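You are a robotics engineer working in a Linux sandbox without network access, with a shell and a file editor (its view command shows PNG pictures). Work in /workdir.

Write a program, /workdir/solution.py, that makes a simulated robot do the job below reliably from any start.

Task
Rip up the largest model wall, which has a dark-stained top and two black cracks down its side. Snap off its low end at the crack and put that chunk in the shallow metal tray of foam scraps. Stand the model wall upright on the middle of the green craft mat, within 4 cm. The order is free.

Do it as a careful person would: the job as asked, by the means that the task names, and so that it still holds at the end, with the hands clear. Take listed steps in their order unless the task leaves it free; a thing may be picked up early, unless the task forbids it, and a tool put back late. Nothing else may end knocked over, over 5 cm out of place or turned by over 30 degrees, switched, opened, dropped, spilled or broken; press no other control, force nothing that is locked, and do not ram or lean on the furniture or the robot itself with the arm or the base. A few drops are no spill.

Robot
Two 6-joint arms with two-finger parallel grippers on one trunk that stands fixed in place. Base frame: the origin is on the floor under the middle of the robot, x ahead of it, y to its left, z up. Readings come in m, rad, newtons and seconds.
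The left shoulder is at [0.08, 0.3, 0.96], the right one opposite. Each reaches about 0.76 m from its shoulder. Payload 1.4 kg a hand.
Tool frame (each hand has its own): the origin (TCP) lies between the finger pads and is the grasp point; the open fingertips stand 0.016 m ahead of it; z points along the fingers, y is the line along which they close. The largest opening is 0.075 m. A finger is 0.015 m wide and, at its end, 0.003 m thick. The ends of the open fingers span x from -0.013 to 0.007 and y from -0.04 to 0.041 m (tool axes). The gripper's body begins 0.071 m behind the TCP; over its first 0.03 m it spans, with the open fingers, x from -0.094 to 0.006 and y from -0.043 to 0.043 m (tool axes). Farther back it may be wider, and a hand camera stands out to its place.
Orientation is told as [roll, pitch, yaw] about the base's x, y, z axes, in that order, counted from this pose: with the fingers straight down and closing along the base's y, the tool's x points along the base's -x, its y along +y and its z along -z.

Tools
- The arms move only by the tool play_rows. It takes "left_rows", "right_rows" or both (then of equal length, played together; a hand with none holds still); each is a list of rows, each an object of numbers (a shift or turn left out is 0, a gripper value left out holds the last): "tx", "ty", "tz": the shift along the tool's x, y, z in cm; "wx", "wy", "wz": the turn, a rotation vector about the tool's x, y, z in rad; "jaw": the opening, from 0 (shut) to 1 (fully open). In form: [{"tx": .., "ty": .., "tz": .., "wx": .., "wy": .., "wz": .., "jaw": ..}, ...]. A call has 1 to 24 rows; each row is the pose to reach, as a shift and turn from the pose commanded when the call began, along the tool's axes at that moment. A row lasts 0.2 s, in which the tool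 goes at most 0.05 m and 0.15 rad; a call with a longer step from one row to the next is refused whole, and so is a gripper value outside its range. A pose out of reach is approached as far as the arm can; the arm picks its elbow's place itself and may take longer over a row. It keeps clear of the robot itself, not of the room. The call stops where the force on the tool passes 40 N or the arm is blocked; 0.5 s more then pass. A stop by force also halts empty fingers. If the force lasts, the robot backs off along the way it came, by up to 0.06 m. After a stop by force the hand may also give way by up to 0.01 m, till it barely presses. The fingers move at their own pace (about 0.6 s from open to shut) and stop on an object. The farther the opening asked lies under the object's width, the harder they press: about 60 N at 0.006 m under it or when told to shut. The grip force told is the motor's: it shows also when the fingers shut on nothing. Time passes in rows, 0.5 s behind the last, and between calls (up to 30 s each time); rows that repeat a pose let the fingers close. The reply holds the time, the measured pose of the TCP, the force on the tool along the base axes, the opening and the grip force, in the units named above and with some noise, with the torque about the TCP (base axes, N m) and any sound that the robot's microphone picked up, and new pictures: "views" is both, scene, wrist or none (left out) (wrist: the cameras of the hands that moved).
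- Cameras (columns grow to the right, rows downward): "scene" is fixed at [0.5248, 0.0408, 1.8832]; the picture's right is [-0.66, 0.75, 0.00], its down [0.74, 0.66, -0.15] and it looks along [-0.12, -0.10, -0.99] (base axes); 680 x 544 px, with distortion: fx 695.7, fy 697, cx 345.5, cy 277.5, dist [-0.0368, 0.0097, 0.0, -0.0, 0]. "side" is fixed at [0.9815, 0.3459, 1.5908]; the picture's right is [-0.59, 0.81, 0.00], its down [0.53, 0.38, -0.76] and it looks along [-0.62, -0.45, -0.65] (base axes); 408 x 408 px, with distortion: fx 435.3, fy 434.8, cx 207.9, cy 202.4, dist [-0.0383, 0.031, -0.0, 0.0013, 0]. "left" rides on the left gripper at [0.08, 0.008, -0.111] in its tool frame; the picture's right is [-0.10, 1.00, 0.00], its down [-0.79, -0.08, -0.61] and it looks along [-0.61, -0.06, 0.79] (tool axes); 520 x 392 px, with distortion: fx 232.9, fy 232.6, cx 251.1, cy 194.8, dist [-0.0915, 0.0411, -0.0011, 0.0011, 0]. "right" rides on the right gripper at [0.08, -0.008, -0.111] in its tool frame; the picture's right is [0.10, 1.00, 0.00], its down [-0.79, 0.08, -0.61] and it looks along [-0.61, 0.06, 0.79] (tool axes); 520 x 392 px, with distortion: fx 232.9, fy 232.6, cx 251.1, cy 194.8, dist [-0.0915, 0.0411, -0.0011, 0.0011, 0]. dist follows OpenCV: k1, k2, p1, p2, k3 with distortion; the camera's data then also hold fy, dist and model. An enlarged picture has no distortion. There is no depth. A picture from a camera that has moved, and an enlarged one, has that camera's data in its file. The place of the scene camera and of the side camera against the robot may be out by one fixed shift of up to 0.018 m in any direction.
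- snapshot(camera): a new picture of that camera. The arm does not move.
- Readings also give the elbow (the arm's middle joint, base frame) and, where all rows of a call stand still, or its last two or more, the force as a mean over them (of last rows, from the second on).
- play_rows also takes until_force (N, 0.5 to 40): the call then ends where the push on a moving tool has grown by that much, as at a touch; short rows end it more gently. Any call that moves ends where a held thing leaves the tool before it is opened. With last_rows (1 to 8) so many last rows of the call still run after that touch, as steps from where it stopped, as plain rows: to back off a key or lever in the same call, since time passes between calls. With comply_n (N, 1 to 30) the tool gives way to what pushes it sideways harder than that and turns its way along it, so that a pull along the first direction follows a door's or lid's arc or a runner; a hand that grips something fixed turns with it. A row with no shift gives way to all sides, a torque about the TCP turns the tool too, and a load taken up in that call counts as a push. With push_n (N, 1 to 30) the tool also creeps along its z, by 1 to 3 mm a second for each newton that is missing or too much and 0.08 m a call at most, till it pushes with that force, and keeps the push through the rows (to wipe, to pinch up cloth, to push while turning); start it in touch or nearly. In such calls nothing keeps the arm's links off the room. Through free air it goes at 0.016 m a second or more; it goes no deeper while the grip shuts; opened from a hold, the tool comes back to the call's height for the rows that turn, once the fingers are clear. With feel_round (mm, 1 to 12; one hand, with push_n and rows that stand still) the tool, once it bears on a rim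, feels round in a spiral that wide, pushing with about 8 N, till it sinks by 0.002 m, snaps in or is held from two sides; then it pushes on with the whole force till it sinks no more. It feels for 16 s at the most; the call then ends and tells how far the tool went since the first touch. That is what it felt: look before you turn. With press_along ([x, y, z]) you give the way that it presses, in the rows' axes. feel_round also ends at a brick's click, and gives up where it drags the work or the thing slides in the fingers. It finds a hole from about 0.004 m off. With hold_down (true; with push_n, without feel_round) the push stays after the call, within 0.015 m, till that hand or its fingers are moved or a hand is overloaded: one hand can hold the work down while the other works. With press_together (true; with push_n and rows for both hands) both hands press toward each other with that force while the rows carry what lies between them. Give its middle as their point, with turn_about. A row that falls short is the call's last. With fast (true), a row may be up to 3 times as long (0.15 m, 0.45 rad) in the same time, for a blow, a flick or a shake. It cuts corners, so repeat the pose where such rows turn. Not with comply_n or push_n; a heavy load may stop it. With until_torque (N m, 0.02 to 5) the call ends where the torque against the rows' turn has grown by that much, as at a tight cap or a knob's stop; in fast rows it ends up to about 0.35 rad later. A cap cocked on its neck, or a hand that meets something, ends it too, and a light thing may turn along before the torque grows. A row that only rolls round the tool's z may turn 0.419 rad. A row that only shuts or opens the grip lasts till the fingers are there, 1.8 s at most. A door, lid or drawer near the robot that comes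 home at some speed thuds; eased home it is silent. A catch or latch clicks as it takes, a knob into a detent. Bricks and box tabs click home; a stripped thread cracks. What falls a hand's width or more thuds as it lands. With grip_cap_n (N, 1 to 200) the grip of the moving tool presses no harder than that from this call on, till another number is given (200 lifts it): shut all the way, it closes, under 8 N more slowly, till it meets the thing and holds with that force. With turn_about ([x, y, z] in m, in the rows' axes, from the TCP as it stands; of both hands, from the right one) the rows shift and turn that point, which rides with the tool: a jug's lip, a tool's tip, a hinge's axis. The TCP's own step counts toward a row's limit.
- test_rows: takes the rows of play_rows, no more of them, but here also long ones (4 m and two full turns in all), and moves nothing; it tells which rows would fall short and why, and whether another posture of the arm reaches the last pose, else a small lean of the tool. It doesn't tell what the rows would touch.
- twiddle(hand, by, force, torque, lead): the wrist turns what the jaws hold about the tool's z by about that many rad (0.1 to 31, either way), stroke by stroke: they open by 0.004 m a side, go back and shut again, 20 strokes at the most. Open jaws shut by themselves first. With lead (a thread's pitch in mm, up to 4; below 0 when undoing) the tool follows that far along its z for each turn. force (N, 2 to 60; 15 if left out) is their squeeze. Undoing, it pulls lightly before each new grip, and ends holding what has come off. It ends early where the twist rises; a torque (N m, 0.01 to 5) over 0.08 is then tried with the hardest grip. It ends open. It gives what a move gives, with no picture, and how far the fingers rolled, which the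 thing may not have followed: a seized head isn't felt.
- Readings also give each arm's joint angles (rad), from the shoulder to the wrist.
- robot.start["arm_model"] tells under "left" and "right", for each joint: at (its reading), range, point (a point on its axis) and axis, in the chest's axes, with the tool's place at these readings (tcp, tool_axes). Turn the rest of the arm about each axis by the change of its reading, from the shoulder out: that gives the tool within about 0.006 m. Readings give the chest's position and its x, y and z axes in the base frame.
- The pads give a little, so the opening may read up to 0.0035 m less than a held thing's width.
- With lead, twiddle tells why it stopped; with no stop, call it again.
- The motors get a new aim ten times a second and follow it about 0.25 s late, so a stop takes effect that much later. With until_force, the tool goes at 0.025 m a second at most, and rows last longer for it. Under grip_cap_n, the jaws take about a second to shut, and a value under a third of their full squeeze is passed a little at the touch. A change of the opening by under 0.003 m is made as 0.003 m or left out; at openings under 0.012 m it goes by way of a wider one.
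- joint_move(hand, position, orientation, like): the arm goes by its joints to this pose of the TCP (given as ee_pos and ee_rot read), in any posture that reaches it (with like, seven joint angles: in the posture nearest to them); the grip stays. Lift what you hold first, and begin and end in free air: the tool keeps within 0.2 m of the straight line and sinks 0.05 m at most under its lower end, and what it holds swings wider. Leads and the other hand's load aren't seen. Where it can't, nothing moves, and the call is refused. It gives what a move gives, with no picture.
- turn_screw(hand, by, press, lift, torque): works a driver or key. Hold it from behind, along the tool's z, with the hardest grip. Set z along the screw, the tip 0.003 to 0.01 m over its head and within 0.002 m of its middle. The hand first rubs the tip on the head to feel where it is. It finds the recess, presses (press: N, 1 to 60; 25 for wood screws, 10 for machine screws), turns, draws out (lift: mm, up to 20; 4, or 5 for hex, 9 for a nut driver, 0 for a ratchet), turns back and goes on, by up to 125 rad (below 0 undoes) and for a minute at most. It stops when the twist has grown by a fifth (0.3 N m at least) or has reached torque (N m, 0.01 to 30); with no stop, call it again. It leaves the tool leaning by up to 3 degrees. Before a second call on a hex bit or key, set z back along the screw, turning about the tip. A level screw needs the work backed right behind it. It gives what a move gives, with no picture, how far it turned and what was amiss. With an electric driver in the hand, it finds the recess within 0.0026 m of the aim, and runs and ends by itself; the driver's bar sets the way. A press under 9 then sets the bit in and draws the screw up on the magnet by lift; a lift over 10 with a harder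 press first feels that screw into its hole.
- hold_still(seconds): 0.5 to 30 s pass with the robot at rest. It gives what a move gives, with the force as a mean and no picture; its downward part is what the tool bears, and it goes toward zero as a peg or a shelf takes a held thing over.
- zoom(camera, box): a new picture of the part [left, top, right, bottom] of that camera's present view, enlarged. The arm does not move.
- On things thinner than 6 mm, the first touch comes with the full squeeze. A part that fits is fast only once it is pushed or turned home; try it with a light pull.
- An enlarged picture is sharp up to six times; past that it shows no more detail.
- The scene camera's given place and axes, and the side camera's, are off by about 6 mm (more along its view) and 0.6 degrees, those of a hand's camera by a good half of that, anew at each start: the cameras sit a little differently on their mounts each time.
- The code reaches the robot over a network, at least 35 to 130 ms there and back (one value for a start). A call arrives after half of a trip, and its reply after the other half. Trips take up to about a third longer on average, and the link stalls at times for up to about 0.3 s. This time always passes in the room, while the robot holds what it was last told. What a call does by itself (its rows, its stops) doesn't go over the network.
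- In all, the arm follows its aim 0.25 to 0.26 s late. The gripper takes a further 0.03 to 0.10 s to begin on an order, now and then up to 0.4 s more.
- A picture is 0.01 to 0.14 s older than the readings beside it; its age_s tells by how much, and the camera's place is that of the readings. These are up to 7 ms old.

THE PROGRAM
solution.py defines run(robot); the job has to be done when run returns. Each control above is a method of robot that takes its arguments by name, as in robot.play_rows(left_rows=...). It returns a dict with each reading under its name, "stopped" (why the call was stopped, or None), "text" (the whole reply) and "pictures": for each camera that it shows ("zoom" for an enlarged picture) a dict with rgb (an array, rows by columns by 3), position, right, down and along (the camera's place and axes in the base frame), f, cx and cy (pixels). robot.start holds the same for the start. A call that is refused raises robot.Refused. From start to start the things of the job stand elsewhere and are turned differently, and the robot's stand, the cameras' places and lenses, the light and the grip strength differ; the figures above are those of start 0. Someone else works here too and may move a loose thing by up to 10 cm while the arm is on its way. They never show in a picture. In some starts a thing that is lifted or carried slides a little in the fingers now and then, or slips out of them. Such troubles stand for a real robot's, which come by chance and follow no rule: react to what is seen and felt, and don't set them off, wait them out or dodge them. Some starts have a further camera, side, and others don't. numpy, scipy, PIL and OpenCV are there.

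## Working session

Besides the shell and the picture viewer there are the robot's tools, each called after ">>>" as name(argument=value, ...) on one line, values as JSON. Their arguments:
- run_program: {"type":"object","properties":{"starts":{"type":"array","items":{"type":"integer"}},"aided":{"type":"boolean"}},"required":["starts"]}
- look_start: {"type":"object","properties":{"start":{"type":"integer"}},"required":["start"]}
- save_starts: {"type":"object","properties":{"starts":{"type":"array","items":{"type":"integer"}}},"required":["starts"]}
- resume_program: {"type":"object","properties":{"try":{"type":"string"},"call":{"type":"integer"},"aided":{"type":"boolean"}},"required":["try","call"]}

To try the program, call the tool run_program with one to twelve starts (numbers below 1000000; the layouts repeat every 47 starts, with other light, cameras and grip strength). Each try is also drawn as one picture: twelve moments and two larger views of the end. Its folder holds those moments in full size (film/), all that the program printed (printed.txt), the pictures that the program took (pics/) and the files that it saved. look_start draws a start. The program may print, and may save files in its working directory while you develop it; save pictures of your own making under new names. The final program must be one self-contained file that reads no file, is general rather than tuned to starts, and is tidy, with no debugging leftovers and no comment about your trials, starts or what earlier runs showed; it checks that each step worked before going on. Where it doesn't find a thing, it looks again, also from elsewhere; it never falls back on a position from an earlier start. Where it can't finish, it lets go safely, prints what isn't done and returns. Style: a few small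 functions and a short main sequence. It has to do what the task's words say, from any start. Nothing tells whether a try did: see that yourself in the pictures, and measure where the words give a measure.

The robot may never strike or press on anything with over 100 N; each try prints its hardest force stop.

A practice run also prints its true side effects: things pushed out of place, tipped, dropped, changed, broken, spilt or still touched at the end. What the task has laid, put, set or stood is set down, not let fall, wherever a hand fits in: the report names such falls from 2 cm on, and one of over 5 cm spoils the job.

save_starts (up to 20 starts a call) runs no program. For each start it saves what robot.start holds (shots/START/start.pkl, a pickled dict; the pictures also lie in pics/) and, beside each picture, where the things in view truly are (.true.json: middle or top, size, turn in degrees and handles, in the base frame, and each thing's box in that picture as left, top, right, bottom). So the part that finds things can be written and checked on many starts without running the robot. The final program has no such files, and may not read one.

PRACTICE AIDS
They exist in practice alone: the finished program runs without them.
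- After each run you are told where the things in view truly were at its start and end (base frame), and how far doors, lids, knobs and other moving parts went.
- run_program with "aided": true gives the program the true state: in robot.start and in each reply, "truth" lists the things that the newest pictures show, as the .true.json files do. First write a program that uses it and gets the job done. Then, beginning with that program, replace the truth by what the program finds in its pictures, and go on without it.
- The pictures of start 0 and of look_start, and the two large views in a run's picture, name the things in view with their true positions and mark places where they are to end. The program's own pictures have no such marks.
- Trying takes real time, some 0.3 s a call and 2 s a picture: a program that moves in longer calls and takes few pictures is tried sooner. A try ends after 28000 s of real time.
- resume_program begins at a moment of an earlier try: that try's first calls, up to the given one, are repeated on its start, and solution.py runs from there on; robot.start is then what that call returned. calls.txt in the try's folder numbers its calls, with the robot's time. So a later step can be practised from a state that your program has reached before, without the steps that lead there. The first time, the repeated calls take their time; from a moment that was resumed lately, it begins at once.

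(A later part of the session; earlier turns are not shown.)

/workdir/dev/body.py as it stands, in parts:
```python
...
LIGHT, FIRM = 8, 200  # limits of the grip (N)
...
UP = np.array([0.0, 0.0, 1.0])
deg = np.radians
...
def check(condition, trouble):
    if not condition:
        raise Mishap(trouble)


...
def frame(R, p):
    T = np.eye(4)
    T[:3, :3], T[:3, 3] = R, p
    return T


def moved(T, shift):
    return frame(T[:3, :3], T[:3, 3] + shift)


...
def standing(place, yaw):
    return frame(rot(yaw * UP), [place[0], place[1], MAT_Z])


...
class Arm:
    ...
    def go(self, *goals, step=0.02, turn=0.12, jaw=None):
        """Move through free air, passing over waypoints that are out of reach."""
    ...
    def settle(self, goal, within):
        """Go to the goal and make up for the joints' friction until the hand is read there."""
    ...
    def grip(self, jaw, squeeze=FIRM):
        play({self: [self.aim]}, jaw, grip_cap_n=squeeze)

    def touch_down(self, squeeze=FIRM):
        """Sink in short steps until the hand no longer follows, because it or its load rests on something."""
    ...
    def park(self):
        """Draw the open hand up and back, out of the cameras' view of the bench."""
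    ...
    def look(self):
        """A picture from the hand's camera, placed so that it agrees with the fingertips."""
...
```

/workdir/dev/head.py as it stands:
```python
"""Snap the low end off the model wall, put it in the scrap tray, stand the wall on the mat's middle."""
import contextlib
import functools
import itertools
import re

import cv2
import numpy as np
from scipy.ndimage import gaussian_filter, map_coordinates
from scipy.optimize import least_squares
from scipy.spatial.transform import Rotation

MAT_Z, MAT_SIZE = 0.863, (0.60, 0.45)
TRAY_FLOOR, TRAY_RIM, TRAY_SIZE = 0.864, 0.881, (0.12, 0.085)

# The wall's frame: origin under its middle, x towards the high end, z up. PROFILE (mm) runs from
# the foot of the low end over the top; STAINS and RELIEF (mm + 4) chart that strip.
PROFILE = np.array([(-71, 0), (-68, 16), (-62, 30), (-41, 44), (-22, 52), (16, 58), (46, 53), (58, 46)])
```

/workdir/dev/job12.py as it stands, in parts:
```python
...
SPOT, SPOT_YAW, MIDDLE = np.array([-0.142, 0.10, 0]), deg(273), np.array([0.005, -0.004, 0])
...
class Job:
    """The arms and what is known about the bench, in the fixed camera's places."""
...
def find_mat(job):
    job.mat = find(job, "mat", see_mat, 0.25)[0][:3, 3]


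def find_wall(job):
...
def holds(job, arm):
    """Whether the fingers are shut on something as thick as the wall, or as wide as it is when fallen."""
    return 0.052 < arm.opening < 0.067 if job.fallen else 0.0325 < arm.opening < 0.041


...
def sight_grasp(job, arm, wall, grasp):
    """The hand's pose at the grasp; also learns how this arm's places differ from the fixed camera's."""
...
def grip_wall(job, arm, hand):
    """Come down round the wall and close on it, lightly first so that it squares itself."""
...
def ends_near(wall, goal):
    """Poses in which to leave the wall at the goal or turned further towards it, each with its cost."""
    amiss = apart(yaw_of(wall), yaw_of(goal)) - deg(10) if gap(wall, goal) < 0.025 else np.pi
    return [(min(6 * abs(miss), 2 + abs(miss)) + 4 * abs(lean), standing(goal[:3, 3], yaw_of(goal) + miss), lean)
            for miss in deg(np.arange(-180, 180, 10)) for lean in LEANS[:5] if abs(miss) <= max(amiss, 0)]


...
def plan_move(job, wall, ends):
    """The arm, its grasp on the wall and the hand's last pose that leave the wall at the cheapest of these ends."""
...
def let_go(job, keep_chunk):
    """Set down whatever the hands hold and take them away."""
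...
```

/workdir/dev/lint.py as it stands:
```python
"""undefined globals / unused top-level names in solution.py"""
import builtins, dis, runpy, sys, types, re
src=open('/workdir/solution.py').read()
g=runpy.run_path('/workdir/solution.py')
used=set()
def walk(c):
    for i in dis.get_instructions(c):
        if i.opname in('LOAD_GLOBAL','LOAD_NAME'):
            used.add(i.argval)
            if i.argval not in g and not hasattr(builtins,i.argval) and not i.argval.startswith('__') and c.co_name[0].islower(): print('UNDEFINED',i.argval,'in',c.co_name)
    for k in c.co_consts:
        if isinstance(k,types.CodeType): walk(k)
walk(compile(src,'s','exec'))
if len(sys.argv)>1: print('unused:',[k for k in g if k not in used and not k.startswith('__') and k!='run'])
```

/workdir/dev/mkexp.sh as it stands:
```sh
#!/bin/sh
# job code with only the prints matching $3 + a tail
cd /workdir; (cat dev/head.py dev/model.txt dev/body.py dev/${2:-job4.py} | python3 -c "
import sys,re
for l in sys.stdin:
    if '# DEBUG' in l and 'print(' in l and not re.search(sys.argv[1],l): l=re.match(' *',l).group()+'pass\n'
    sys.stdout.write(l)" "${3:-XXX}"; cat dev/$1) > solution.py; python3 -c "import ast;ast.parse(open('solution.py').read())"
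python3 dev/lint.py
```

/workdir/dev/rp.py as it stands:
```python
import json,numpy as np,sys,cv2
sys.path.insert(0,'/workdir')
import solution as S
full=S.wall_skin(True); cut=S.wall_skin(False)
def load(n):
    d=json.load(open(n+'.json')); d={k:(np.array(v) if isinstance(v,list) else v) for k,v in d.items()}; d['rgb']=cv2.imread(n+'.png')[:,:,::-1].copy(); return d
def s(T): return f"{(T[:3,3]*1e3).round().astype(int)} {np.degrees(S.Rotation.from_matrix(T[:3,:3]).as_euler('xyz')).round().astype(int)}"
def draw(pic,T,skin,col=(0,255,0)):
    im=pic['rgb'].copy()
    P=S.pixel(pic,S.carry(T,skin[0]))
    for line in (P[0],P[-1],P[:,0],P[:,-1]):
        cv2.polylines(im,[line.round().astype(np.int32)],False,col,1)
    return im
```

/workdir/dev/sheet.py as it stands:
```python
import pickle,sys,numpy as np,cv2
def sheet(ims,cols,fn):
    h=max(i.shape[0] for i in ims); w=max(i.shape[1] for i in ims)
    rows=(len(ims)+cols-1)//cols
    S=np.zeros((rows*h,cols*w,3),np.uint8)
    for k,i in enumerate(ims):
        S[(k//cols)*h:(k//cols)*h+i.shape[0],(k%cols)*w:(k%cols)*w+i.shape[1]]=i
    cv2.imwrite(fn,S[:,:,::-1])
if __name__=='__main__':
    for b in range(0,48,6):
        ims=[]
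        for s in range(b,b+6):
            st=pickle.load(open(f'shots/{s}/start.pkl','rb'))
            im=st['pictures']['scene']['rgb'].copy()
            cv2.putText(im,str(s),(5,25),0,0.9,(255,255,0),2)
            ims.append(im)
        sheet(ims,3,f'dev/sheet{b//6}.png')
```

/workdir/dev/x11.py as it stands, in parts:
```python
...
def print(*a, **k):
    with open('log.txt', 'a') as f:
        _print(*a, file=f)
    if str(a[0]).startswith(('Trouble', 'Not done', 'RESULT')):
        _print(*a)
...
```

```bash
cd /workdir; cat runs/076_start144/log.txt; echo -----; cat runs/076_start141/log.txt; ls runs/076_start141/pics | grep png | tr '\n' ' '
```

```text
mat 0.52 [ 555 -250  863] [ 0  0 98]
=== tip 1
   fallen 0 0.96
wall 1.00 [ 509 -143  864] [ 1 -1 -8]
plan right [180  15] -0.10 take lean 0 askew 0 put lean -48 heading 251
   cal right 0.89 [-2.75 -3.    1.  ]
  right eye 0.88 [ 518 -136  868] [ 3 -3 -8]
   cal right 0.91 [-2.5  -3.    1.25]
  right eye 0.86 [ 517 -136  867] [ 3 -3 -7]
   gripped 0.0367
   carried [-1. -1. 38.]
   sink [-2 -2 -4 -5 -4 -6 -5 -2 -1] lag 10 3.7 7.2 37.9
=== recover 40.0
   fallen 0 0.42
   fallen 1 0.63
wall 1.00 [ 434 -193  863] [ 0 -1 64]
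plan right [180  30] 0.02 take lean -0 askew 0 put lean 72 heading 61
  right eye 0.71 [ 451 -185  860] [-6 -2 63]
  right eye 0.67 [ 450 -182  859] [-7 -3 62]
   gripped 0.0623
   carried [-5. -1. 41.]
   sink [-4 -3 -2 -1] lag 8 2.4 7.9 79.4
   !! 82.1 ['right'] ['right hand out of reach, approached as far as the arm can: row 4 (row 4: joint 6 at its end (1 is at the shoulder); short by 0.003 m and 0.07 rad)']
   !! 82.8 ['right'] ['right hand out of reach, approached as far as the arm can: row 1 (row 1: joint 6 at its end (1 is at the shoulder); short by 0.006 m and 0.07 rad)']
   !! 83.6 ['right'] ['right hand out of reach, approached as far as the arm can: row 1 (row 1: joint 6 at its end (1 is at the shoulder); short by 0.006 m and 0.087 rad)']
   !! 84.3 ['right'] ['right hand out of reach, approached as far as the arm can: row 1 (row 1: joint 6 at its end (1 is at the shoulder); short by 0.005 m and 0.087 rad)']
   !! 85.1 ['right'] ['right hand out of reach, approached as far as the arm can: row 1 (row 1: joint 6 at its end (1 is at the shoulder); short by 0.005 m and 0.087 rad)']
   !! 85.9 ['right'] ['right hand out of reach, approached as far as the arm can: row 1 (row 1: joint 6 at its end (1 is at the shoulder); short by 0.005 m and 0.087 rad)']
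   !! 86.6 ['right'] ['right hand out of reach, approached as far as the arm can: row 1 (row 1: joint 6 at its end (1 is at the shoulder); short by 0.004 m and 0.087 rad)']
   !! 87.4 ['right'] ['right hand out of reach, approached as far as the arm can: row 1 (row 1: joint 6 at its end (1 is at the shoulder); short by 0.005 m and 0.105 rad)']
   !! 88.1 ['right'] ['right hand out of reach, approached as far as the arm can: row 1 (row 1: joint 6 at its end (1 is at the shoulder); short by 0.005 m and 0.105 rad)']
   !! 88.9 ['right'] ['right hand out of reach, approached as far as the arm can: row 1 (row 1: joint 6 at its end (1 is at the shoulder); short by 0.005 m and 0.105 rad)']
   !! 89.7 ['right'] ['right hand out of reach, approached as far as the arm can: row 1 (row 1: joint 6 at its end (1 is at the shoulder); short by 0.005 m and 0.105 rad)']
   !! 90.4 ['right'] ['right hand out of reach, approached as far as the arm can: row 1 (row 1: joint 6 at its end (1 is at the shoulder); short by 0.005 m and 0.105 rad)']
   !! 91.3 ['right'] ['right hand out of reach, approached as far as the arm can: row 1 (row 1: joint 6 at its end (1 is at the shoulder); short by 0.01 m and 0.035 rad)']
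   !! 92.0 ['right'] ['right hand out of reach, approached as far as the arm can: row 1 (row 1: joint 6 at its end (1 is at the shoulder); short by 0.008 m and 0.017 rad)']
   !! 92.8 ['right'] ['right hand out of reach, approached as far as the arm can: row 1 (row 1: joint 6 at its end (1 is at the shoulder); short by 0.011 m and 0.035 rad)']
   !! 93.5 ['right'] ['right hand out of reach, approached as far as the arm can: row 1 (row 1: joint 6 at its end (1 is at the shoulder); short by 0.009 m and 0.035 rad)']
   !! 94.3 ['right'] ['right hand out of reach, approached as far as the arm can: row 1 (row 1: joint 6 at its end (1 is at the shoulder); short by 0.011 m and 0.035 rad)']
   !! 95.1 ['right'] ['right hand out of reach, approached as far as the arm can: row 1 (row 1: joint 6 at its end (1 is at the shoulder); short by 0.01 m and 0.035 rad)']
   !! 96.0 ['right'] ['right hand out of reach, approached as far as the arm can: row 1 (row 1: joint 6 at its end (1 is at the shoulder); short by 0.011 m and 0.035 rad)']
   !! 96.8 ['right'] ['right hand out of reach, approached as far as the arm can: row 1 (row 1: joint 6 at its end (1 is at the shoulder); short by 0.015 m and 0.035 rad)']
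   fallen 0 0.96
wall 1.00 [ 493 -180  863] [  0   2 -94]
plan right [ 0 30] -0.01 take lean 0 askew 0 put lean 0 heading 180
  right eye 0.91 [ 506 -174  863] [  4   2 -94]
  right eye 0.88 [ 504 -172  864] [  5   2 -94]
   gripped 0.0364
   carried [-5.  2. 48.]
   !! 130.3 ['right'] ['heard: pop']
   sink [-1 -2] lag 13 3.8 10.0 132.4
   fallen 0 0.96
wall 1.00 [ 562 -248  863] [   0    1 -180]
RESULT 0 137.1
=== tip -1
   fallen 0 0.96
wall 1.00 [ 562 -248  863] [   0    1 -180]
plan right [ 0 30] -0.12 take lean 0 askew 0 put lean -48 heading 263
  right eye 0.88 [ 572 -246  869] [   1    3 -180]
  right eye 0.83 [ 570 -248  869] [  1   3 180]
   gripped 0.0364
   carried [-3. -1. 39.]
   sink [ 0 -5 -5 -4 -6 -6 -3 -1] lag 8 2.5 8.3 169.4
=== recover 171.1
   fallen 0 0.43
   fallen 1 0.40
   fallen -1 0.63
wall 1.00 [ 452 -184  863] [   1    0 -112]
plan right [ 0 30] 0.01 take lean -0 askew 0 put lean 72 heading 61
  right eye 0.73 [ 465 -184  868] [   5    1 -112]
  right eye 0.71 [ 462 -183  867] [   4    1 -113]
   gripped 0.0605
   carried [-6. -0. 41.]
   sink [-3 -4 -5 -5 -4 -4 -1 -1] lag 11 3.9 7.5 215.9
   !! 218.2 ['right'] ['right hand out of reach, approached as far as the arm can: row 4 (row 4: joint 6 at its end (1 is at the shoulder); short by 0.003 m and 0.07 rad)']
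   !! 219.0 ['right'] ['right hand out of reach, approached as far as the arm can: row 1 (row 1: joint 6 at its end (1 is at the shoulder); short by 0.006 m and 0.087 rad)']
   !! 219.7 ['right'] ['right hand out of reach, approached as far as the arm can: row 1 (row 1: joint 6 at its end (1 is at the shoulder); short by 0.005 m and 0.087 rad)']
   !! 220.5 ['right'] ['right hand out of reach, approached as far as the arm can: row 1 (row 1: joint 6 at its end (1 is at the shoulder); short by 0.005 m and 0.087 rad)']
   !! 221.3 ['right'] ['right hand out of reach, approached as far as the arm can: row 1 (row 1: joint 6 at its end (1 is at the shoulder); short by 0.004 m and 0.087 rad)']
   !! 222.0 ['right'] ['right hand out of reach, approached as far as the arm can: row 1 (row 1: joint 6 at its end (1 is at the shoulder); short by 0.005 m and 0.087 rad)']
   !! 222.8 ['right'] ['right hand out of reach, approached as far as the arm can: row 1 (row 1: joint 6 at its end (1 is at the shoulder); short by 0.005 m and 0.087 rad)']
   !! 223.5 ['right'] ['right hand out of reach, approached as far as the arm can: row 1 (row 1: joint 6 at its end (1 is at the shoulder); short by 0.005 m and 0.105 rad)']
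   !! 224.3 ['right'] ['right hand out of reach, approached as far as the arm can: row 1 (row 1: joint 6 at its end (1 is at the shoulder); short by 0.005 m and 0.105 rad)']
   !! 225.1 ['right'] ['right hand out of reach, approached as far as the arm can: row 1 (row 1: joint 6 at its end (1 is at the shoulder); short by 0.005 m and 0.105 rad)']
   !! 225.8 ['right'] ['right hand out of reach, approached as far as the arm can: row 1 (row 1: joint 6 at its end (1 is at the shoulder); short by 0.005 m and 0.105 rad)']
   !! 226.6 ['right'] ['right hand out of reach, approached as far as the arm can: row 1 (row 1: joint 6 at its end (1 is at the shoulder); short by 0.005 m and 0.105 rad)']
   !! 227.4 ['right'] ['right hand out of reach, approached as far as the arm can: row 1 (row 1: joint 6 at its end (1 is at the shoulder); short by 0.01 m and 0.035 rad)']
   !! 228.3 ['right'] ['right hand out of reach, approached as far as the arm can: row 1 (row 1: joint 6 at its end (1 is at the shoulder); short by 0.008 m and 0.017 rad)']
   !! 229.1 ['right'] ['right hand out of reach, approached as far as the arm can: row 1 (row 1: joint 6 at its end (1 is at the shoulder); short by 0.008 m and 0.017 rad)']
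   !! 229.8 ['right'] ['right hand out of reach, approached as far as the arm can: row 1 (row 1: joint 6 at its end (1 is at the shoulder); short by 0.01 m and 0.035 rad)']
   !! 230.6 ['right'] ['right hand out of reach, approached as far as the arm can: row 1 (row 1: joint 6 at its end (1 is at the shoulder); short by 0.009 m and 0.035 rad)']
   !! 231.4 ['right'] ['right hand out of reach, approached as far as the arm can: row 1 (row 1: joint 6 at its end (1 is at the shoulder); short by 0.011 m and 0.035 rad)']
   !! 232.1 ['right'] ['right hand out of reach, approached as far as the arm can: row 1 (row 1: joint 6 at its end (1 is at the shoulder); short by 0.011 m and 0.017 rad)']
   !! 232.9 ['right'] ['right hand out of reach, approached as far as the arm can: row 1 (row 1: joint 6 at its end (1 is at the shoulder); short by 0.015 m and 0.035 rad)']
   !! 233.7 ['right'] ['right hand out of reach, approached as far as the arm can: row 1 (row 1: joint 6 at its end (1 is at the shoulder); short by 0.01 m and 0.017 rad)']
   fallen 0 0.44
   fallen 1 0.46
   fallen -1 0.77
wall 1.00 [ 547 -203  863] [-2  1 92]
plan right [180  30] -0.95 take lean -0 askew 10 put lean -72 heading 284
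  right eye 0.67 [ 558 -204  870] [-4  2 93]
  right eye 0.63 [ 557 -202  868] [-4  1 93]
   gripped 0.0623
   carried [-1. -1. 43.]
   sink [-6 -4 -6 -4 -2 -1] lag 8 2.9 7.5 269.3
   fallen 0 0.94
wall 1.00 [ 502 -192  863] [ 0  0 77]
plan right [ 0 30] -3.20 take lean 14 askew 17 put lean 0 heading 180
  right eye 0.88 [ 511 -183  867] [-1 -2 78]
  right eye 0.83 [ 510 -186  865] [-2 -2 77]
   gripped 0.0367
   carried [-3.  1. 47.]
   sink [-5 -4 -5 -6 -4 -4 -6 -3 -2  0] lag 18 5.6 7.4 320.1
   fallen 0 0.95
wall 1.00 [ 564 -249  863] [  0   1 179]
RESULT 0 324.8
-----
mat 0.54 [ 605 -250  863] [ 0  0 96]
=== tip -1
   fallen 0 0.97
wall 1.00 [ 519 -132  863] [  1   0 -20]
plan right [180  30] -0.11 take lean 0 askew -0 put lean 48 heading 157
   cal right 0.84 [-1.75 -0.5   3.  ]
  right eye 0.88 [ 523 -128  861] [  3   0 -21]
   cal right 0.86 [-1.75 -0.5   3.25]
  right eye 0.87 [ 524 -129  861] [  4  -1 -21]
   gripped 0.0363
   carried [-1.  0. 41.]
   sink [-2 -5 -4 -5 -4 -4 -6 -4 -2 -1] lag 14 1.8 9.3 38.2
=== recover 40.2
   fallen 0 0.44
   fallen 1 0.40
   fallen -1 0.77
wall 1.00 [ 568 -274  863] [ -1   0 -10]
plan right [180  30] 0.03 take lean 0 askew 0 put lean -72 heading 299
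  right eye 0.55 [ 569 -270  861] [  1   0 -10]
Trouble: the wall is not where it was
   fallen 0 0.44
   fallen 1 0.40
   fallen -1 0.77
wall 1.00 [ 568 -274  863] [ -1   0 -10]
plan right [180  30] 0.03 take lean 0 askew 0 put lean -72 heading 299
  right eye 0.54 [ 571 -271  859] [  1  -1 -11]
Trouble: the wall is not where it was
   fallen 0 0.44
   fallen 1 0.45
   fallen -1 0.77
wall 1.00 [ 568 -274  863] [ -1   0 -10]
plan right [180  30] -0.97 take lean 0 askew 0 put lean -72 heading 299
  right eye 0.58 [ 569 -272  862] [  0   0 -11]
Trouble: the wall is not where it was
   fallen 0 0.44
   fallen 1 0.44
   fallen -1 0.77
wall 1.00 [ 568 -274  863] [ -1   0 -10]
plan right [180  30] -0.97 take lean -0 askew 0 put lean -72 heading 299
  right eye 0.54 [ 568 -272  861] [  1   0 -11]
Trouble: the wall is not where it was
Not done: practice cut
000_left.png 000_right.png 000_scene.png 000_side.png 006_scene.png 007_right.png 008_left.png 009_scene.png 012_right.png 014_right.png 042_scene.png 045_right.png 051_scene.png 054_right.png 060_scene.png 063_right.png 069_scene.png 072_right.png 
```

View /workdir/runs/076_start144/film.png

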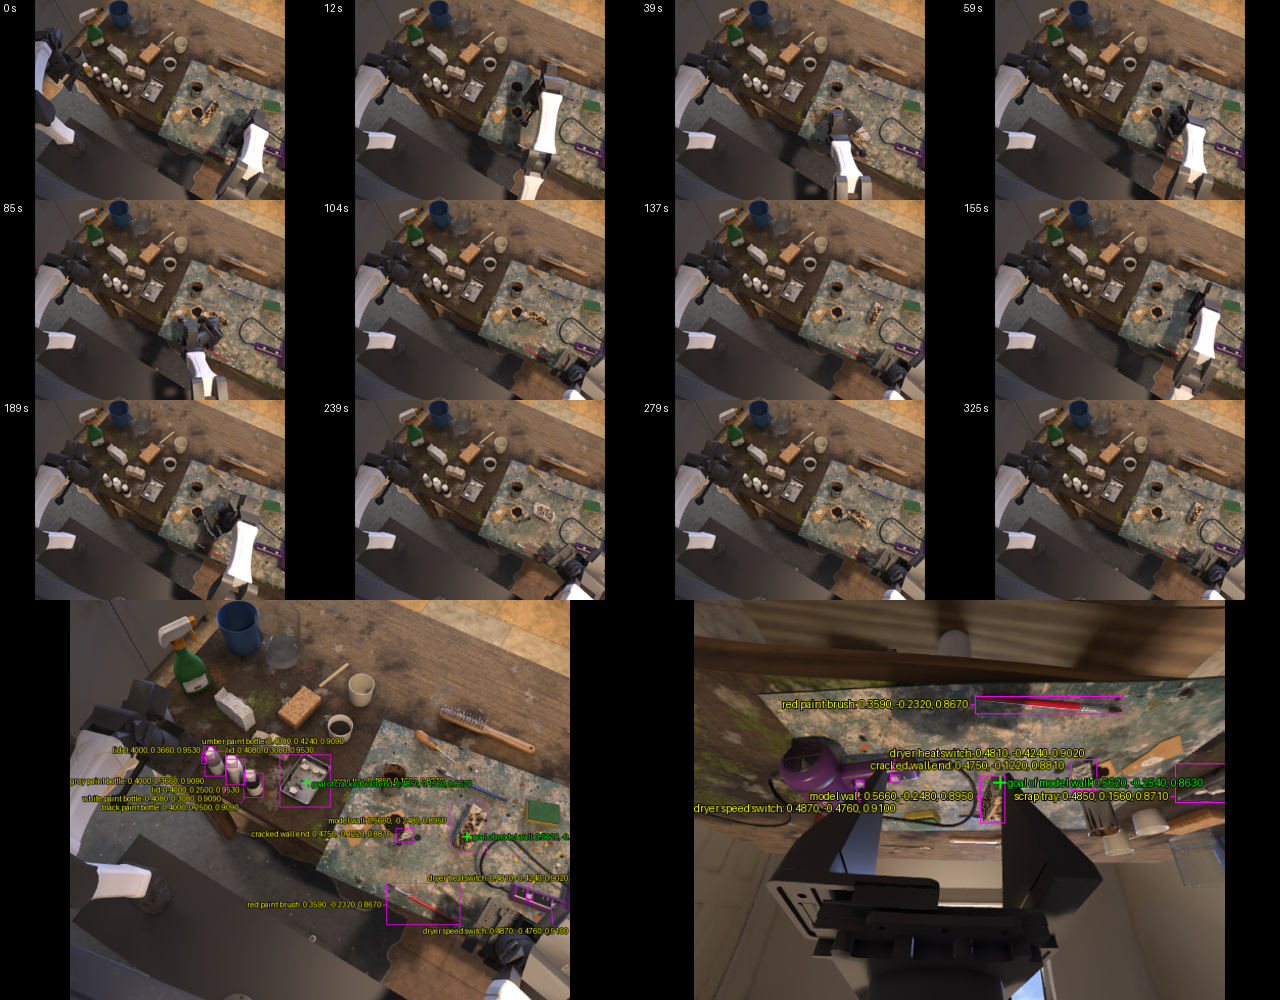

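```bash
cd /workdir && python3 - <<'E'
import glob,re
v=[]
for f in sorted(glob.glob('runs/0[67]*/log.txt')):
    L=open(f).read().splitlines()
    for i,l in enumerate(L):
        if 'carried' in l:
            for m in L[i+1:i+4]:
                if 'sink' in m:
                    a=[int(x) for x in re.findall(r'-?\d+',m[m.index('['):m.index(']')])]
                    v.append((-sum(a),f[5:17],l.split('carried')[1].strip(),[p for p in L[:i] if p.startswith('plan')][-1][5:22])); break
v.sort(); print(len(v),[a for a,*_ in v]); 
for x in v[:16]: print(x)
E
grep -c "held thing" runs/0[67]*/log.txt | grep -v ":0"; grep -B6 -A3 "held thing" runs/075_start150/log.txt | cut -c1-130 | head -24
python3 - <<'E'
import sys; sys.path.insert(0,'/workdir/dev')
from t_side import *
P=[('076_start141/pics/042_scene',-1,(568,-274,863,-10)),('076_start141/pics/045_right',-1,(569,-270,861,-10))]
import glob
for f in sorted(glob.glob('runs/076_start144/pics/*.png')): print(f.split('/')[-1][:-4],end=' ')
E
```

```text
122 [3, 3, 3, 4, 4, 6, 9, 10, 10, 10, 11, 11, 12, 13, 16, 16, 22, 23, 24, 25, 26, 27, 29, 29, 30, 30, 30, 31, 31, 32, 32, 32, 33, 33, 33, 34, 35, 35, 35, 35, 35, 35, 36, 36, 36, 36, 36, 36, 36, 36, 37, 37, 37, 37, 37, 37, 37, 38, 38, 38, 38, 39, 39, 39, 39, 39, 39, 39, 39, 40, 40, 40, 40, 40, 40, 40, 40, 40, 40, 40, 40, 40, 41, 41, 41, 41, 41, 41, 42, 42, 42, 43, 43, 43, 44, 44, 45, 45, 45, 46, 46, 46, 46, 46, 46, 46, 46, 47, 47, 47, 47, 48, 48, 49, 49, 49, 49, 51, 51, 52, 55, 60]
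(3, '069_start116', '[-2. -1. 33.]', 'right [  0  45 -1')
(3, '074_start139', '[-2.  1. 44.]', 'right [ 0 45] -0.')
(3, '076_start144', '[-5.  2. 48.]', 'right [ 0 30] -0.')
(4, '065_start107', '[-1.  2. 52.]', 'right [ 0 30  0  ')
(4, '069_start116', '[-2.  2. 44.]', 'right [ 0 45  0  ')
(6, '065_start7/l', '[ 1. -1. 36.]', 'right [ 0 55  0 1')
(9, '074_start132', '[-2. -1. 43.]', 'right [180  45] -')
(10, '067_start113', '[ 0. -4. 43.]', 'right [  0  55 -1')
(10, '070_start121', '[ 2. -5. 36.]', 'right [ 0 45] -0.')
(10, '076_start144', '[-5. -1. 41.]', 'right [180  30] 0')
(11, '074_start132', '[-3.  2. 44.]', 'right [ 0 45] -0.')
(11, '075_start151', '[-2.  1. 45.]', 'right [ 0 45] -0.')
(12, '067_start109', '[-1.  1. 44.]', 'right [ 0 30  0  ')
(13, '065_start7/l', '[-2.  2. 51.]', 'right [ 0 55  0  ')
(16, '065_start101', '[-4. -6. 49.]', 'right [ 0 55  0  ')
(16, '067_start101', '[-3.  1. 45.]', 'right [ 0 55  0  ')
runs/067_start110/log.txt:2
runs/069_start113/log.txt:2
runs/070_start123/log.txt:2
runs/072_start132/log.txt:2
runs/074_start132/log.txt:2
runs/075_start144/log.txt:4
runs/075_start150/log.txt:2
  probe -89.0 -0.3 20.8: 0.029
  probe -88.5 -2.7 20.3: 0.029
  probe -86.8 -1.2 20.1: 0.0354
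  probe -85.6 -0.5 19.6: 0.0354
   !! 110.1 ['left', 'right'] ['heard: pop']
  lifted 13 rise 4
   !! 111.6 ['left', 'right'] ['stopped in row 5 (left hand): the held thing left the tool; the commanded pose is now the measured
Trouble: stopped in row 5 (left hand): the held thing left the tool; the commanded pose is now the measured one
   sink [-1 -1] lag 8 5.4 11.4 114.4
  t=127
mat 0.57 [ 615 -190  863] [ 0  0 96]
000_left 000_right 000_scene 000_side 006_scene 007_right 008_left 009_scene 012_right 014_right 041_scene 044_right 046_right 091_scene 094_right 096_right 112_scene 113_scene 115_right 118_right 144_scene 146_right 149_right 196_scene 198_right 200_right 220_scene 223_right 226_right 250_scene 
```

```bash
cd /workdir && cat > dev/x12.py <<'E'


_print = print
def print(*a, **k):
    with open('log.txt', 'a') as f:
        _print(*a, file=f)
    if str(a[0]).startswith(('Trouble', 'Not done', 'RESULT')):
        _print(*a)
LIFT = 0.07
def carry_wall(job, arm, put):
    far = arm.aim if arm.aim[0, 3] > put[0, 3] else put
    halfway = frame(far[:3, :3], (arm.aim[:3, 3] + put[:3, 3]) / 2)
    arm.go(*(moved(T, LIFT * UP) for T in (arm.aim, halfway, put)), step=0.015, turn=0.1)
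    arm.settle(moved(put, 0.065 * UP), 0.006)
    arm.look()
    check(holds(job, arm), "the wall slipped out of the fingers")
    arm.touch_down(LIGHT)
    print('RESULT hang %.0f' % (1e3 * (arm.pose - put)[2, 3]))
    arm.grip(0.9)

def run(robot):
    job = Job(robot)
    find_mat(job)
    for k in range(3):
        for goal in (standing(job.mat + [-0.11, 0.05, 0], deg(265)), standing(job.mat + MIDDLE, np.pi)):
            try:
                wall = find_wall(job)
                if job.fallen: return
                arm, grasp, put = plan_move(job, wall, ends_near(wall, goal))
                grip_wall(job, arm, sight_grasp(job, arm, wall, grasp))
                carry_wall(job, arm, moved(put, arm.offset))
                job.ways_tried.clear()
            except Mishap as e:
                print('Trouble', e)
                let_go(job, False)
    job.right.park()
E
sh dev/mkexp.sh x12.py job12.py '.'
```

```text
(no output)
```

>>> run_program(starts=[116,139,144,107,132])

```text
start 116: the program ran to its end; ended at 250 s after 155 calls; force stops 0; side effects: wall tipped; picture: runs/077_start116/film.png
truly, at the start (base frame, m): cracked wall end middle [0.501, -0.209, 0.88], turned 71.0 degrees; scrap tray middle [0.547, 0.146, 0.871], turned -173.0 degrees; model wall middle [0.522, -0.148, 0.895], turned 71.0 degrees; middle of the craft mat top [0.662, -0.254, 0.863], turned 90.0 degrees; red paint brush middle [0.459, -0.232, 0.867], turned 91.0 degrees; black paint bottle middle [0.5, 0.25, 0.909], turned 65.0 degrees; white paint bottle middle [0.508, 0.308, 0.909], turned 77.0 degrees; grey paint bottle middle [0.5, 0.366, 0.909], turned 89.0 degrees; lid middle [0.5, 0.25, 0.953], turned 65.0 degrees; lid middle [0.508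, 0.308, 0.953], turned 77.0 degrees; lid middle [0.5, 0.366, 0.953], turned 89.0 degrees; dryer heat switch middle [0.581, -0.424, 0.902], slid to 0.01 (shut 0.0, open 0.02); umber paint bottle middle [0.508, 0.424, 0.909], turned 101.0 degrees; lid middle [0.508, 0.424, 0.953], turned 101.0 degrees; foam offcut middle [0.506, 0.152, 0.869], turned 97.0 degrees; dryer speed switch middle [0.587, -0.476, 0.91], slid to 0.0 (shut 0.0, open 0.02)
truly, at the end (base frame, m): cracked wall end middle [0.668, -0.173, 0.881], turned -74.0 degrees; scrap tray middle [0.547, 0.146, 0.871], turned -173.0 degrees; model wall middle [0.7, -0.231, 0.881], turned -74.0 degrees; middle of the craft mat top [0.662, -0.254, 0.863], turned 90.0 degrees; lid middle [0.5, 0.366, 0.953], turned 89.0 degrees; lid middle [0.508, 0.308, 0.953], turned 77.0 degrees; lid middle [0.508, 0.424, 0.953], turned 101.0 degrees; grey paint bottle middle [0.5, 0.366, 0.909], turned 89.0 degrees; lid middle [0.5, 0.25, 0.953], turned 65.0 degrees; lid middle [0.5, 0.482, 0.953], turned 113.0 degrees; white paint bottle middle [0.508, 0.308, 0.909], turned 77.0 degrees; umber paint bottle middle [0.508, 0.424, 0.909], turned 101.0 degrees; black paint bottle middle [0.5, 0.25, 0.909], turned 65.0 degrees; red paint brush middle [0.459, -0.232, 0.867], turned 91.0 degrees; ochre paint bottle middle [0.5, 0.482, 0.909], turned 113.0 degrees; dryer speed switch middle [0.588, -0.391, 0.91], slid to 0.0 (shut 0.0, open 0.02)
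truly, parts that move: dryer heat switch slides from 0 (shut) to 20 (open) mm: 10 at the start, 10 to 10 on the way, 10 at the end; dryer speed switch slides from 0 (shut) to 20 (open) mm: 0 at the start, 0 to 0 on the way, 0 at the end
Trouble stopped in row 6 (right hand): the held thing left the tool; the commanded pose is now the measured one
RESULT hang 40
Trouble stopped in row 7 (right hand): the held thing left the tool; the commanded pose is now the measured one
RESULT hang 13
RESULT hang -1
RESULT hang 13

start 139: the program ran to its end; ended at 188 s after 120 calls; force stops 0; side effects: none; picture: runs/077_start139/film.png
truly, at the start (base frame, m): cracked wall end middle [0.518, 0.026, 0.883], turned -166.0 degrees; scrap tray middle [0.474, 0.219, 0.871], turned -175.0 degrees; model wall middle [0.455, 0.01, 0.896], turned -166.0 degrees; middle of the craft mat top [0.612, -0.154, 0.863], turned 90.0 degrees; dryer heat switch middle [0.531, -0.324, 0.902], slid to 0.01 (shut 0.0, open 0.02); foam offcut middle [0.433, 0.227, 0.869], turned 95.0 degrees; black paint bottle middle [0.45, 0.35, 0.909], turned 65.0 degrees; dryer speed switch middle [0.537, -0.376, 0.91], slid to 0.0 (shut 0.0, open 0.02); lid middle [0.45, 0.35, 0.953], turned 65.0 degrees; red paint brush middle [0.409, -0.132, 0.867], turned 91.0 degrees; white paint bottle middle [0.458, 0.408, 0.909], turned 77.0 degrees; lid middle [0.458, 0.408, 0.953], turned 77.0 degrees; foam offcut middle [0.502, 0.241, 0.869], turned 95.0 degrees; hair dryer middle [0.587, -0.369, 0.9], turned 6.0 degrees; foam offcut middle [0.51, 0.212, 0.869], turned 95.0 degrees; grey paint bottle middle [0.45, 0.466, 0.909], turned 89.0 degrees
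truly, at the end (base frame, m): cracked wall end middle [0.5, -0.033, 0.88], turned -94.0 degrees; scrap tray middle [0.474, 0.219, 0.871], turned -175.0 degrees; model wall middle [0.496, -0.097, 0.895], turned -94.0 degrees; middle of the craft mat top [0.612, -0.154, 0.863], turned 90.0 degrees; lid middle [0.45, 0.35, 0.953], turned 65.0 degrees; lid middle [0.458, 0.408, 0.953], turned 77.0 degrees; black paint bottle middle [0.45, 0.35, 0.909], turned 65.0 degrees; lid middle [0.45, 0.466, 0.953], turned 89.0 degrees; white paint bottle middle [0.458, 0.408, 0.909], turned 77.0 degrees; grey paint bottle middle [0.45, 0.466, 0.909], turned 89.0 degrees; foam offcut middle [0.433, 0.227, 0.869], turned 95.0 degrees; lid middle [0.458, 0.524, 0.953], turned 101.0 degrees; dryer heat switch middle [0.531, -0.324, 0.902], slid to 0.01 (shut 0.0, open 0.02); dryer speed switch middle [0.537, -0.376, 0.91], slid to 0.0 (shut 0.0, open 0.02); umber paint bottle middle [0.458, 0.524, 0.909], turned 101.0 degrees; foam offcut middle [0.502, 0.241, 0.869], turned 95.0 degrees
truly, parts that move: dryer heat switch slides from 0 (shut) to 20 (open) mm: 10 at the start, 10 to 10 on the way, 10 at the end; dryer speed switch slides from 0 (shut) to 20 (open) mm: 0 at the start, 0 to 0 on the way, 0 at the end
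RESULT hang 1
Trouble the wall is not where it was
RESULT hang -7
Trouble the wall is not where it was
RESULT hang -7
Trouble the wall is not where it was

start 144: the program ran to its end; ended at 368 s after 334 calls; force stops 0; side effects: wall was dropped, not set down; model wall was let fall 6 cm into its place; picture: runs/077_start144/film.png
truly, at the start (base frame, m): cracked wall end middle [0.448, -0.134, 0.882], turned -8.0 degrees; scrap tray middle [0.485, 0.156, 0.871], turned -179.0 degrees; model wall middle [0.512, -0.144, 0.896], turned -8.0 degrees; middle of the craft mat top [0.562, -0.254, 0.863], turned 90.0 degrees; red paint brush middle [0.359, -0.232, 0.867], turned 91.0 degrees; dryer heat switch middle [0.481, -0.424, 0.902], slid to 0.01 (shut 0.0, open 0.02); lid middle [0.4, 0.482, 0.953], turned 113.0 degrees; craft mat middle [0.562, -0.254, 0.861], turned 90.0 degrees; lid middle [0.408, 0.424, 0.953], turned 101.0 degrees; lid middle [0.4, 0.366, 0.953], turned 89.0 degrees; dryer speed switch middle [0.487, -0.476, 0.91], slid to 0.0 (shut 0.0, open 0.02); ochre paint bottle middle [0.4, 0.482, 0.909], turned 113.0 degrees; umber paint bottle middle [0.408, 0.424, 0.909], turned 101.0 degrees; grey paint bottle middle [0.4, 0.366, 0.909], turned 89.0 degrees; lid middle [0.408, 0.308, 0.953], turned 77.0 degrees; square palette middle [0.498, -0.088, 0.864], turned 90.0 degrees
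truly, at the end (base frame, m): cracked wall end middle [0.633, -0.252, 0.88], turned 180.0 degrees; scrap tray middle [0.485, 0.156, 0.871], turned -179.0 degrees; model wall middle [0.569, -0.252, 0.895], turned 180.0 degrees; middle of the craft mat top [0.562, -0.254, 0.863], turned 90.0 degrees; long palette middle [0.443, -0.016, 0.864], turned 90.0 degrees; square palette middle [0.498, -0.088, 0.864], turned 90.0 degrees; rinse tin middle [0.578, -0.035, 0.901], turned 90.0 degrees; red paint brush middle [0.359, -0.232, 0.867], turned 91.0 degrees; dryer heat switch middle [0.481, -0.424, 0.902], slid to 0.01 (shut 0.0, open 0.02); dryer speed switch middle [0.487, -0.476, 0.91], slid to 0.0 (shut 0.0, open 0.02); foam offcut middle [0.521, 0.146, 0.869], turned 91.0 degrees; foam offcut middle [0.445, 0.167, 0.869], turned 91.0 degrees; foam offcut middle [0.515, 0.176, 0.869], turned 91.0 degrees; craft mat middle [0.562, -0.254, 0.861], turned 90.0 degrees; lid middle [0.4, 0.25, 0.953], turned 65.0 degrees; hair dryer middle [0.537, -0.469, 0.9], turned 6.0 degrees
truly, parts that move: dryer heat switch slides from 0 (shut) to 20 (open) mm: 10 at the start, 10 to 10 on the way, 10 at the end; dryer speed switch slides from 0 (shut) to 20 (open) mm: 0 at the start, 0 to 0 on the way, 0 at the end
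RESULT hang 24
Trouble the wall has been moved
RESULT hang -3
Trouble stopped in row 24 (right hand): the held thing left the tool; the commanded pose is now the measured one
RESULT hang -11
RESULT hang 4

start 107: the program ran to its end; ended at 239 s after 168 calls; force stops 0; side effects: none; picture: runs/077_start107/film.png
truly, at the start (base frame, m): cracked wall end middle [0.598, -0.078, 0.88], turned -138.0 degrees; scrap tray middle [0.517, 0.207, 0.871], turned 11.0 degrees; model wall middle [0.55, -0.122, 0.895], turned -138.0 degrees; middle of the craft mat top [0.562, -0.204, 0.863], turned 90.0 degrees; black paint bottle middle [0.4, 0.3, 0.909], turned 65.0 degrees; foam offcut middle [0.48, 0.21, 0.869], turned -79.0 degrees; lid middle [0.4, 0.3, 0.953], turned 65.0 degrees; foam offcut middle [0.491, 0.182, 0.869], turned -79.0 degrees; red paint brush middle [0.359, -0.182, 0.867], turned 91.0 degrees; white paint bottle middle [0.408, 0.358, 0.909], turned 77.0 degrees; foam offcut middle [0.38, 0.082, 0.861], turned 140.0 degrees; lid middle [0.408, 0.358, 0.953], turned 77.0 degrees; dryer speed switch middle [0.487, -0.426, 0.91], slid to 0.0 (shut 0.0, open 0.02); small model wall middle [0.52, 0.33, 0.889], turned -84.0 degrees; foam offcut middle [0.558, 0.203, 0.869], turned -79.0 degrees; craft mat middle [0.562, -0.204, 0.861], turned 90.0 degrees
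truly, at the end (base frame, m): cracked wall end middle [0.451, -0.087, 0.88], turned -96.0 degrees; scrap tray middle [0.517, 0.207, 0.871], turned 11.0 degrees; model wall middle [0.444, -0.151, 0.895], turned -96.0 degrees; middle of the craft mat top [0.562, -0.204, 0.863], turned 90.0 degrees; lid middle [0.408, 0.358, 0.953], turned 77.0 degrees; lid middle [0.4, 0.416, 0.953], turned 89.0 degrees; lid middle [0.4, 0.3, 0.953], turned 65.0 degrees; white paint bottle middle [0.408, 0.358, 0.909], turned 77.0 degrees; lid middle [0.408, 0.474, 0.953], turned 101.0 degrees; grey paint bottle middle [0.4, 0.416, 0.909], turned 89.0 degrees; black paint bottle middle [0.4, 0.3, 0.909], turned 65.0 degrees; umber paint bottle middle [0.408, 0.474, 0.909], turned 101.0 degrees; lid middle [0.4, 0.532, 0.953], turned 113.0 degrees; dryer heat switch middle [0.481, -0.374, 0.902], slid to 0.01 (shut 0.0, open 0.02); dryer speed switch middle [0.487, -0.426, 0.91], slid to 0.0 (shut 0.0, open 0.02); ochre paint bottle middle [0.4, 0.532, 0.909], turned 113.0 degrees
truly, parts that move: dryer speed switch slides from 0 (shut) to 20 (open) mm: 0 at the start, 0 to 0 on the way, 0 at the end; dryer heat switch slides from 0 (shut) to 20 (open) mm: 10 at the start, 10 to 10 on the way, 10 at the end
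RESULT hang 21
RESULT hang -3
RESULT hang 19
RESULT hang 33
RESULT hang -6
Trouble stopped in row 6 (right hand): the held thing left the tool; the commanded pose is now the measured one

start 132: the program ran to its end; ended at 167 s after 118 calls; force stops 0; side effects: wall tipped; picture: runs/077_start132/film.png
truly, at the start (base frame, m): cracked wall end middle [0.591, -0.152, 0.88], turned 19.0 degrees; scrap tray middle [0.523, 0.19, 0.871], turned 22.0 degrees; model wall middle [0.652, -0.13, 0.895], turned 19.0 degrees; middle of the craft mat top [0.662, -0.204, 0.863], turned 90.0 degrees; red paint brush middle [0.459, -0.182, 0.867], turned 91.0 degrees; black paint bottle middle [0.5, 0.3, 0.909], turned 65.0 degrees; dryer heat switch middle [0.581, -0.374, 0.902], slid to 0.01 (shut 0.0, open 0.02); lid middle [0.5, 0.3, 0.953], turned 65.0 degrees; white paint bottle middle [0.508, 0.358, 0.909], turned 77.0 degrees; foam offcut middle [0.486, 0.186, 0.869], turned -68.0 degrees; lid middle [0.508, 0.358, 0.953], turned 77.0 degrees; grey paint bottle middle [0.5, 0.416, 0.909], turned 89.0 degrees; dryer speed switch middle [0.587, -0.426, 0.91], slid to 0.0 (shut 0.0, open 0.02); lid middle [0.5, 0.416, 0.953], turned 89.0 degrees; foam offcut middle [0.502, 0.16, 0.869], turned -68.0 degrees; umber paint bottle middle [0.508, 0.474, 0.909], turned 101.0 degrees
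truly, at the end (base frame, m): cracked wall end middle [0.582, -0.226, 0.881], turned 33.0 degrees; scrap tray middle [0.523, 0.19, 0.871], turned 22.0 degrees; model wall middle [0.628, -0.179, 0.881], turned 33.0 degrees; middle of the craft mat top [0.662, -0.204, 0.863], turned 90.0 degrees; lid middle [0.5, 0.3, 0.953], turned 65.0 degrees; lid middle [0.508, 0.358, 0.953], turned 77.0 degrees; lid middle [0.5, 0.416, 0.953], turned 89.0 degrees; black paint bottle middle [0.5, 0.3, 0.909], turned 65.0 degrees; white paint bottle middle [0.508, 0.358, 0.909], turned 77.0 degrees; grey paint bottle middle [0.5, 0.416, 0.909], turned 89.0 degrees; lid middle [0.508, 0.474, 0.953], turned 101.0 degrees; umber paint bottle middle [0.508, 0.474, 0.909], turned 101.0 degrees; lid middle [0.5, 0.532, 0.953], turned 113.0 degrees; ochre paint bottle middle [0.5, 0.532, 0.909], turned 113.0 degrees; foam offcut middle [0.486, 0.186, 0.869], turned -68.0 degrees; red paint brush middle [0.459, -0.182, 0.867], turned 91.0 degrees
truly, parts that move: dryer heat switch slides from 0 (shut) to 20 (open) mm: 10 at the start, 10 to 10 on the way, 10 at the end; dryer speed switch slides from 0 (shut) to 20 (open) mm: 0 at the start, 0 to 0 on the way, 0 at the end
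Trouble stopped in row 7 (right hand): the held thing left the tool; the commanded pose is now the measured one
RESULT hang 8
RESULT hang 3
RESULT hang -9
```

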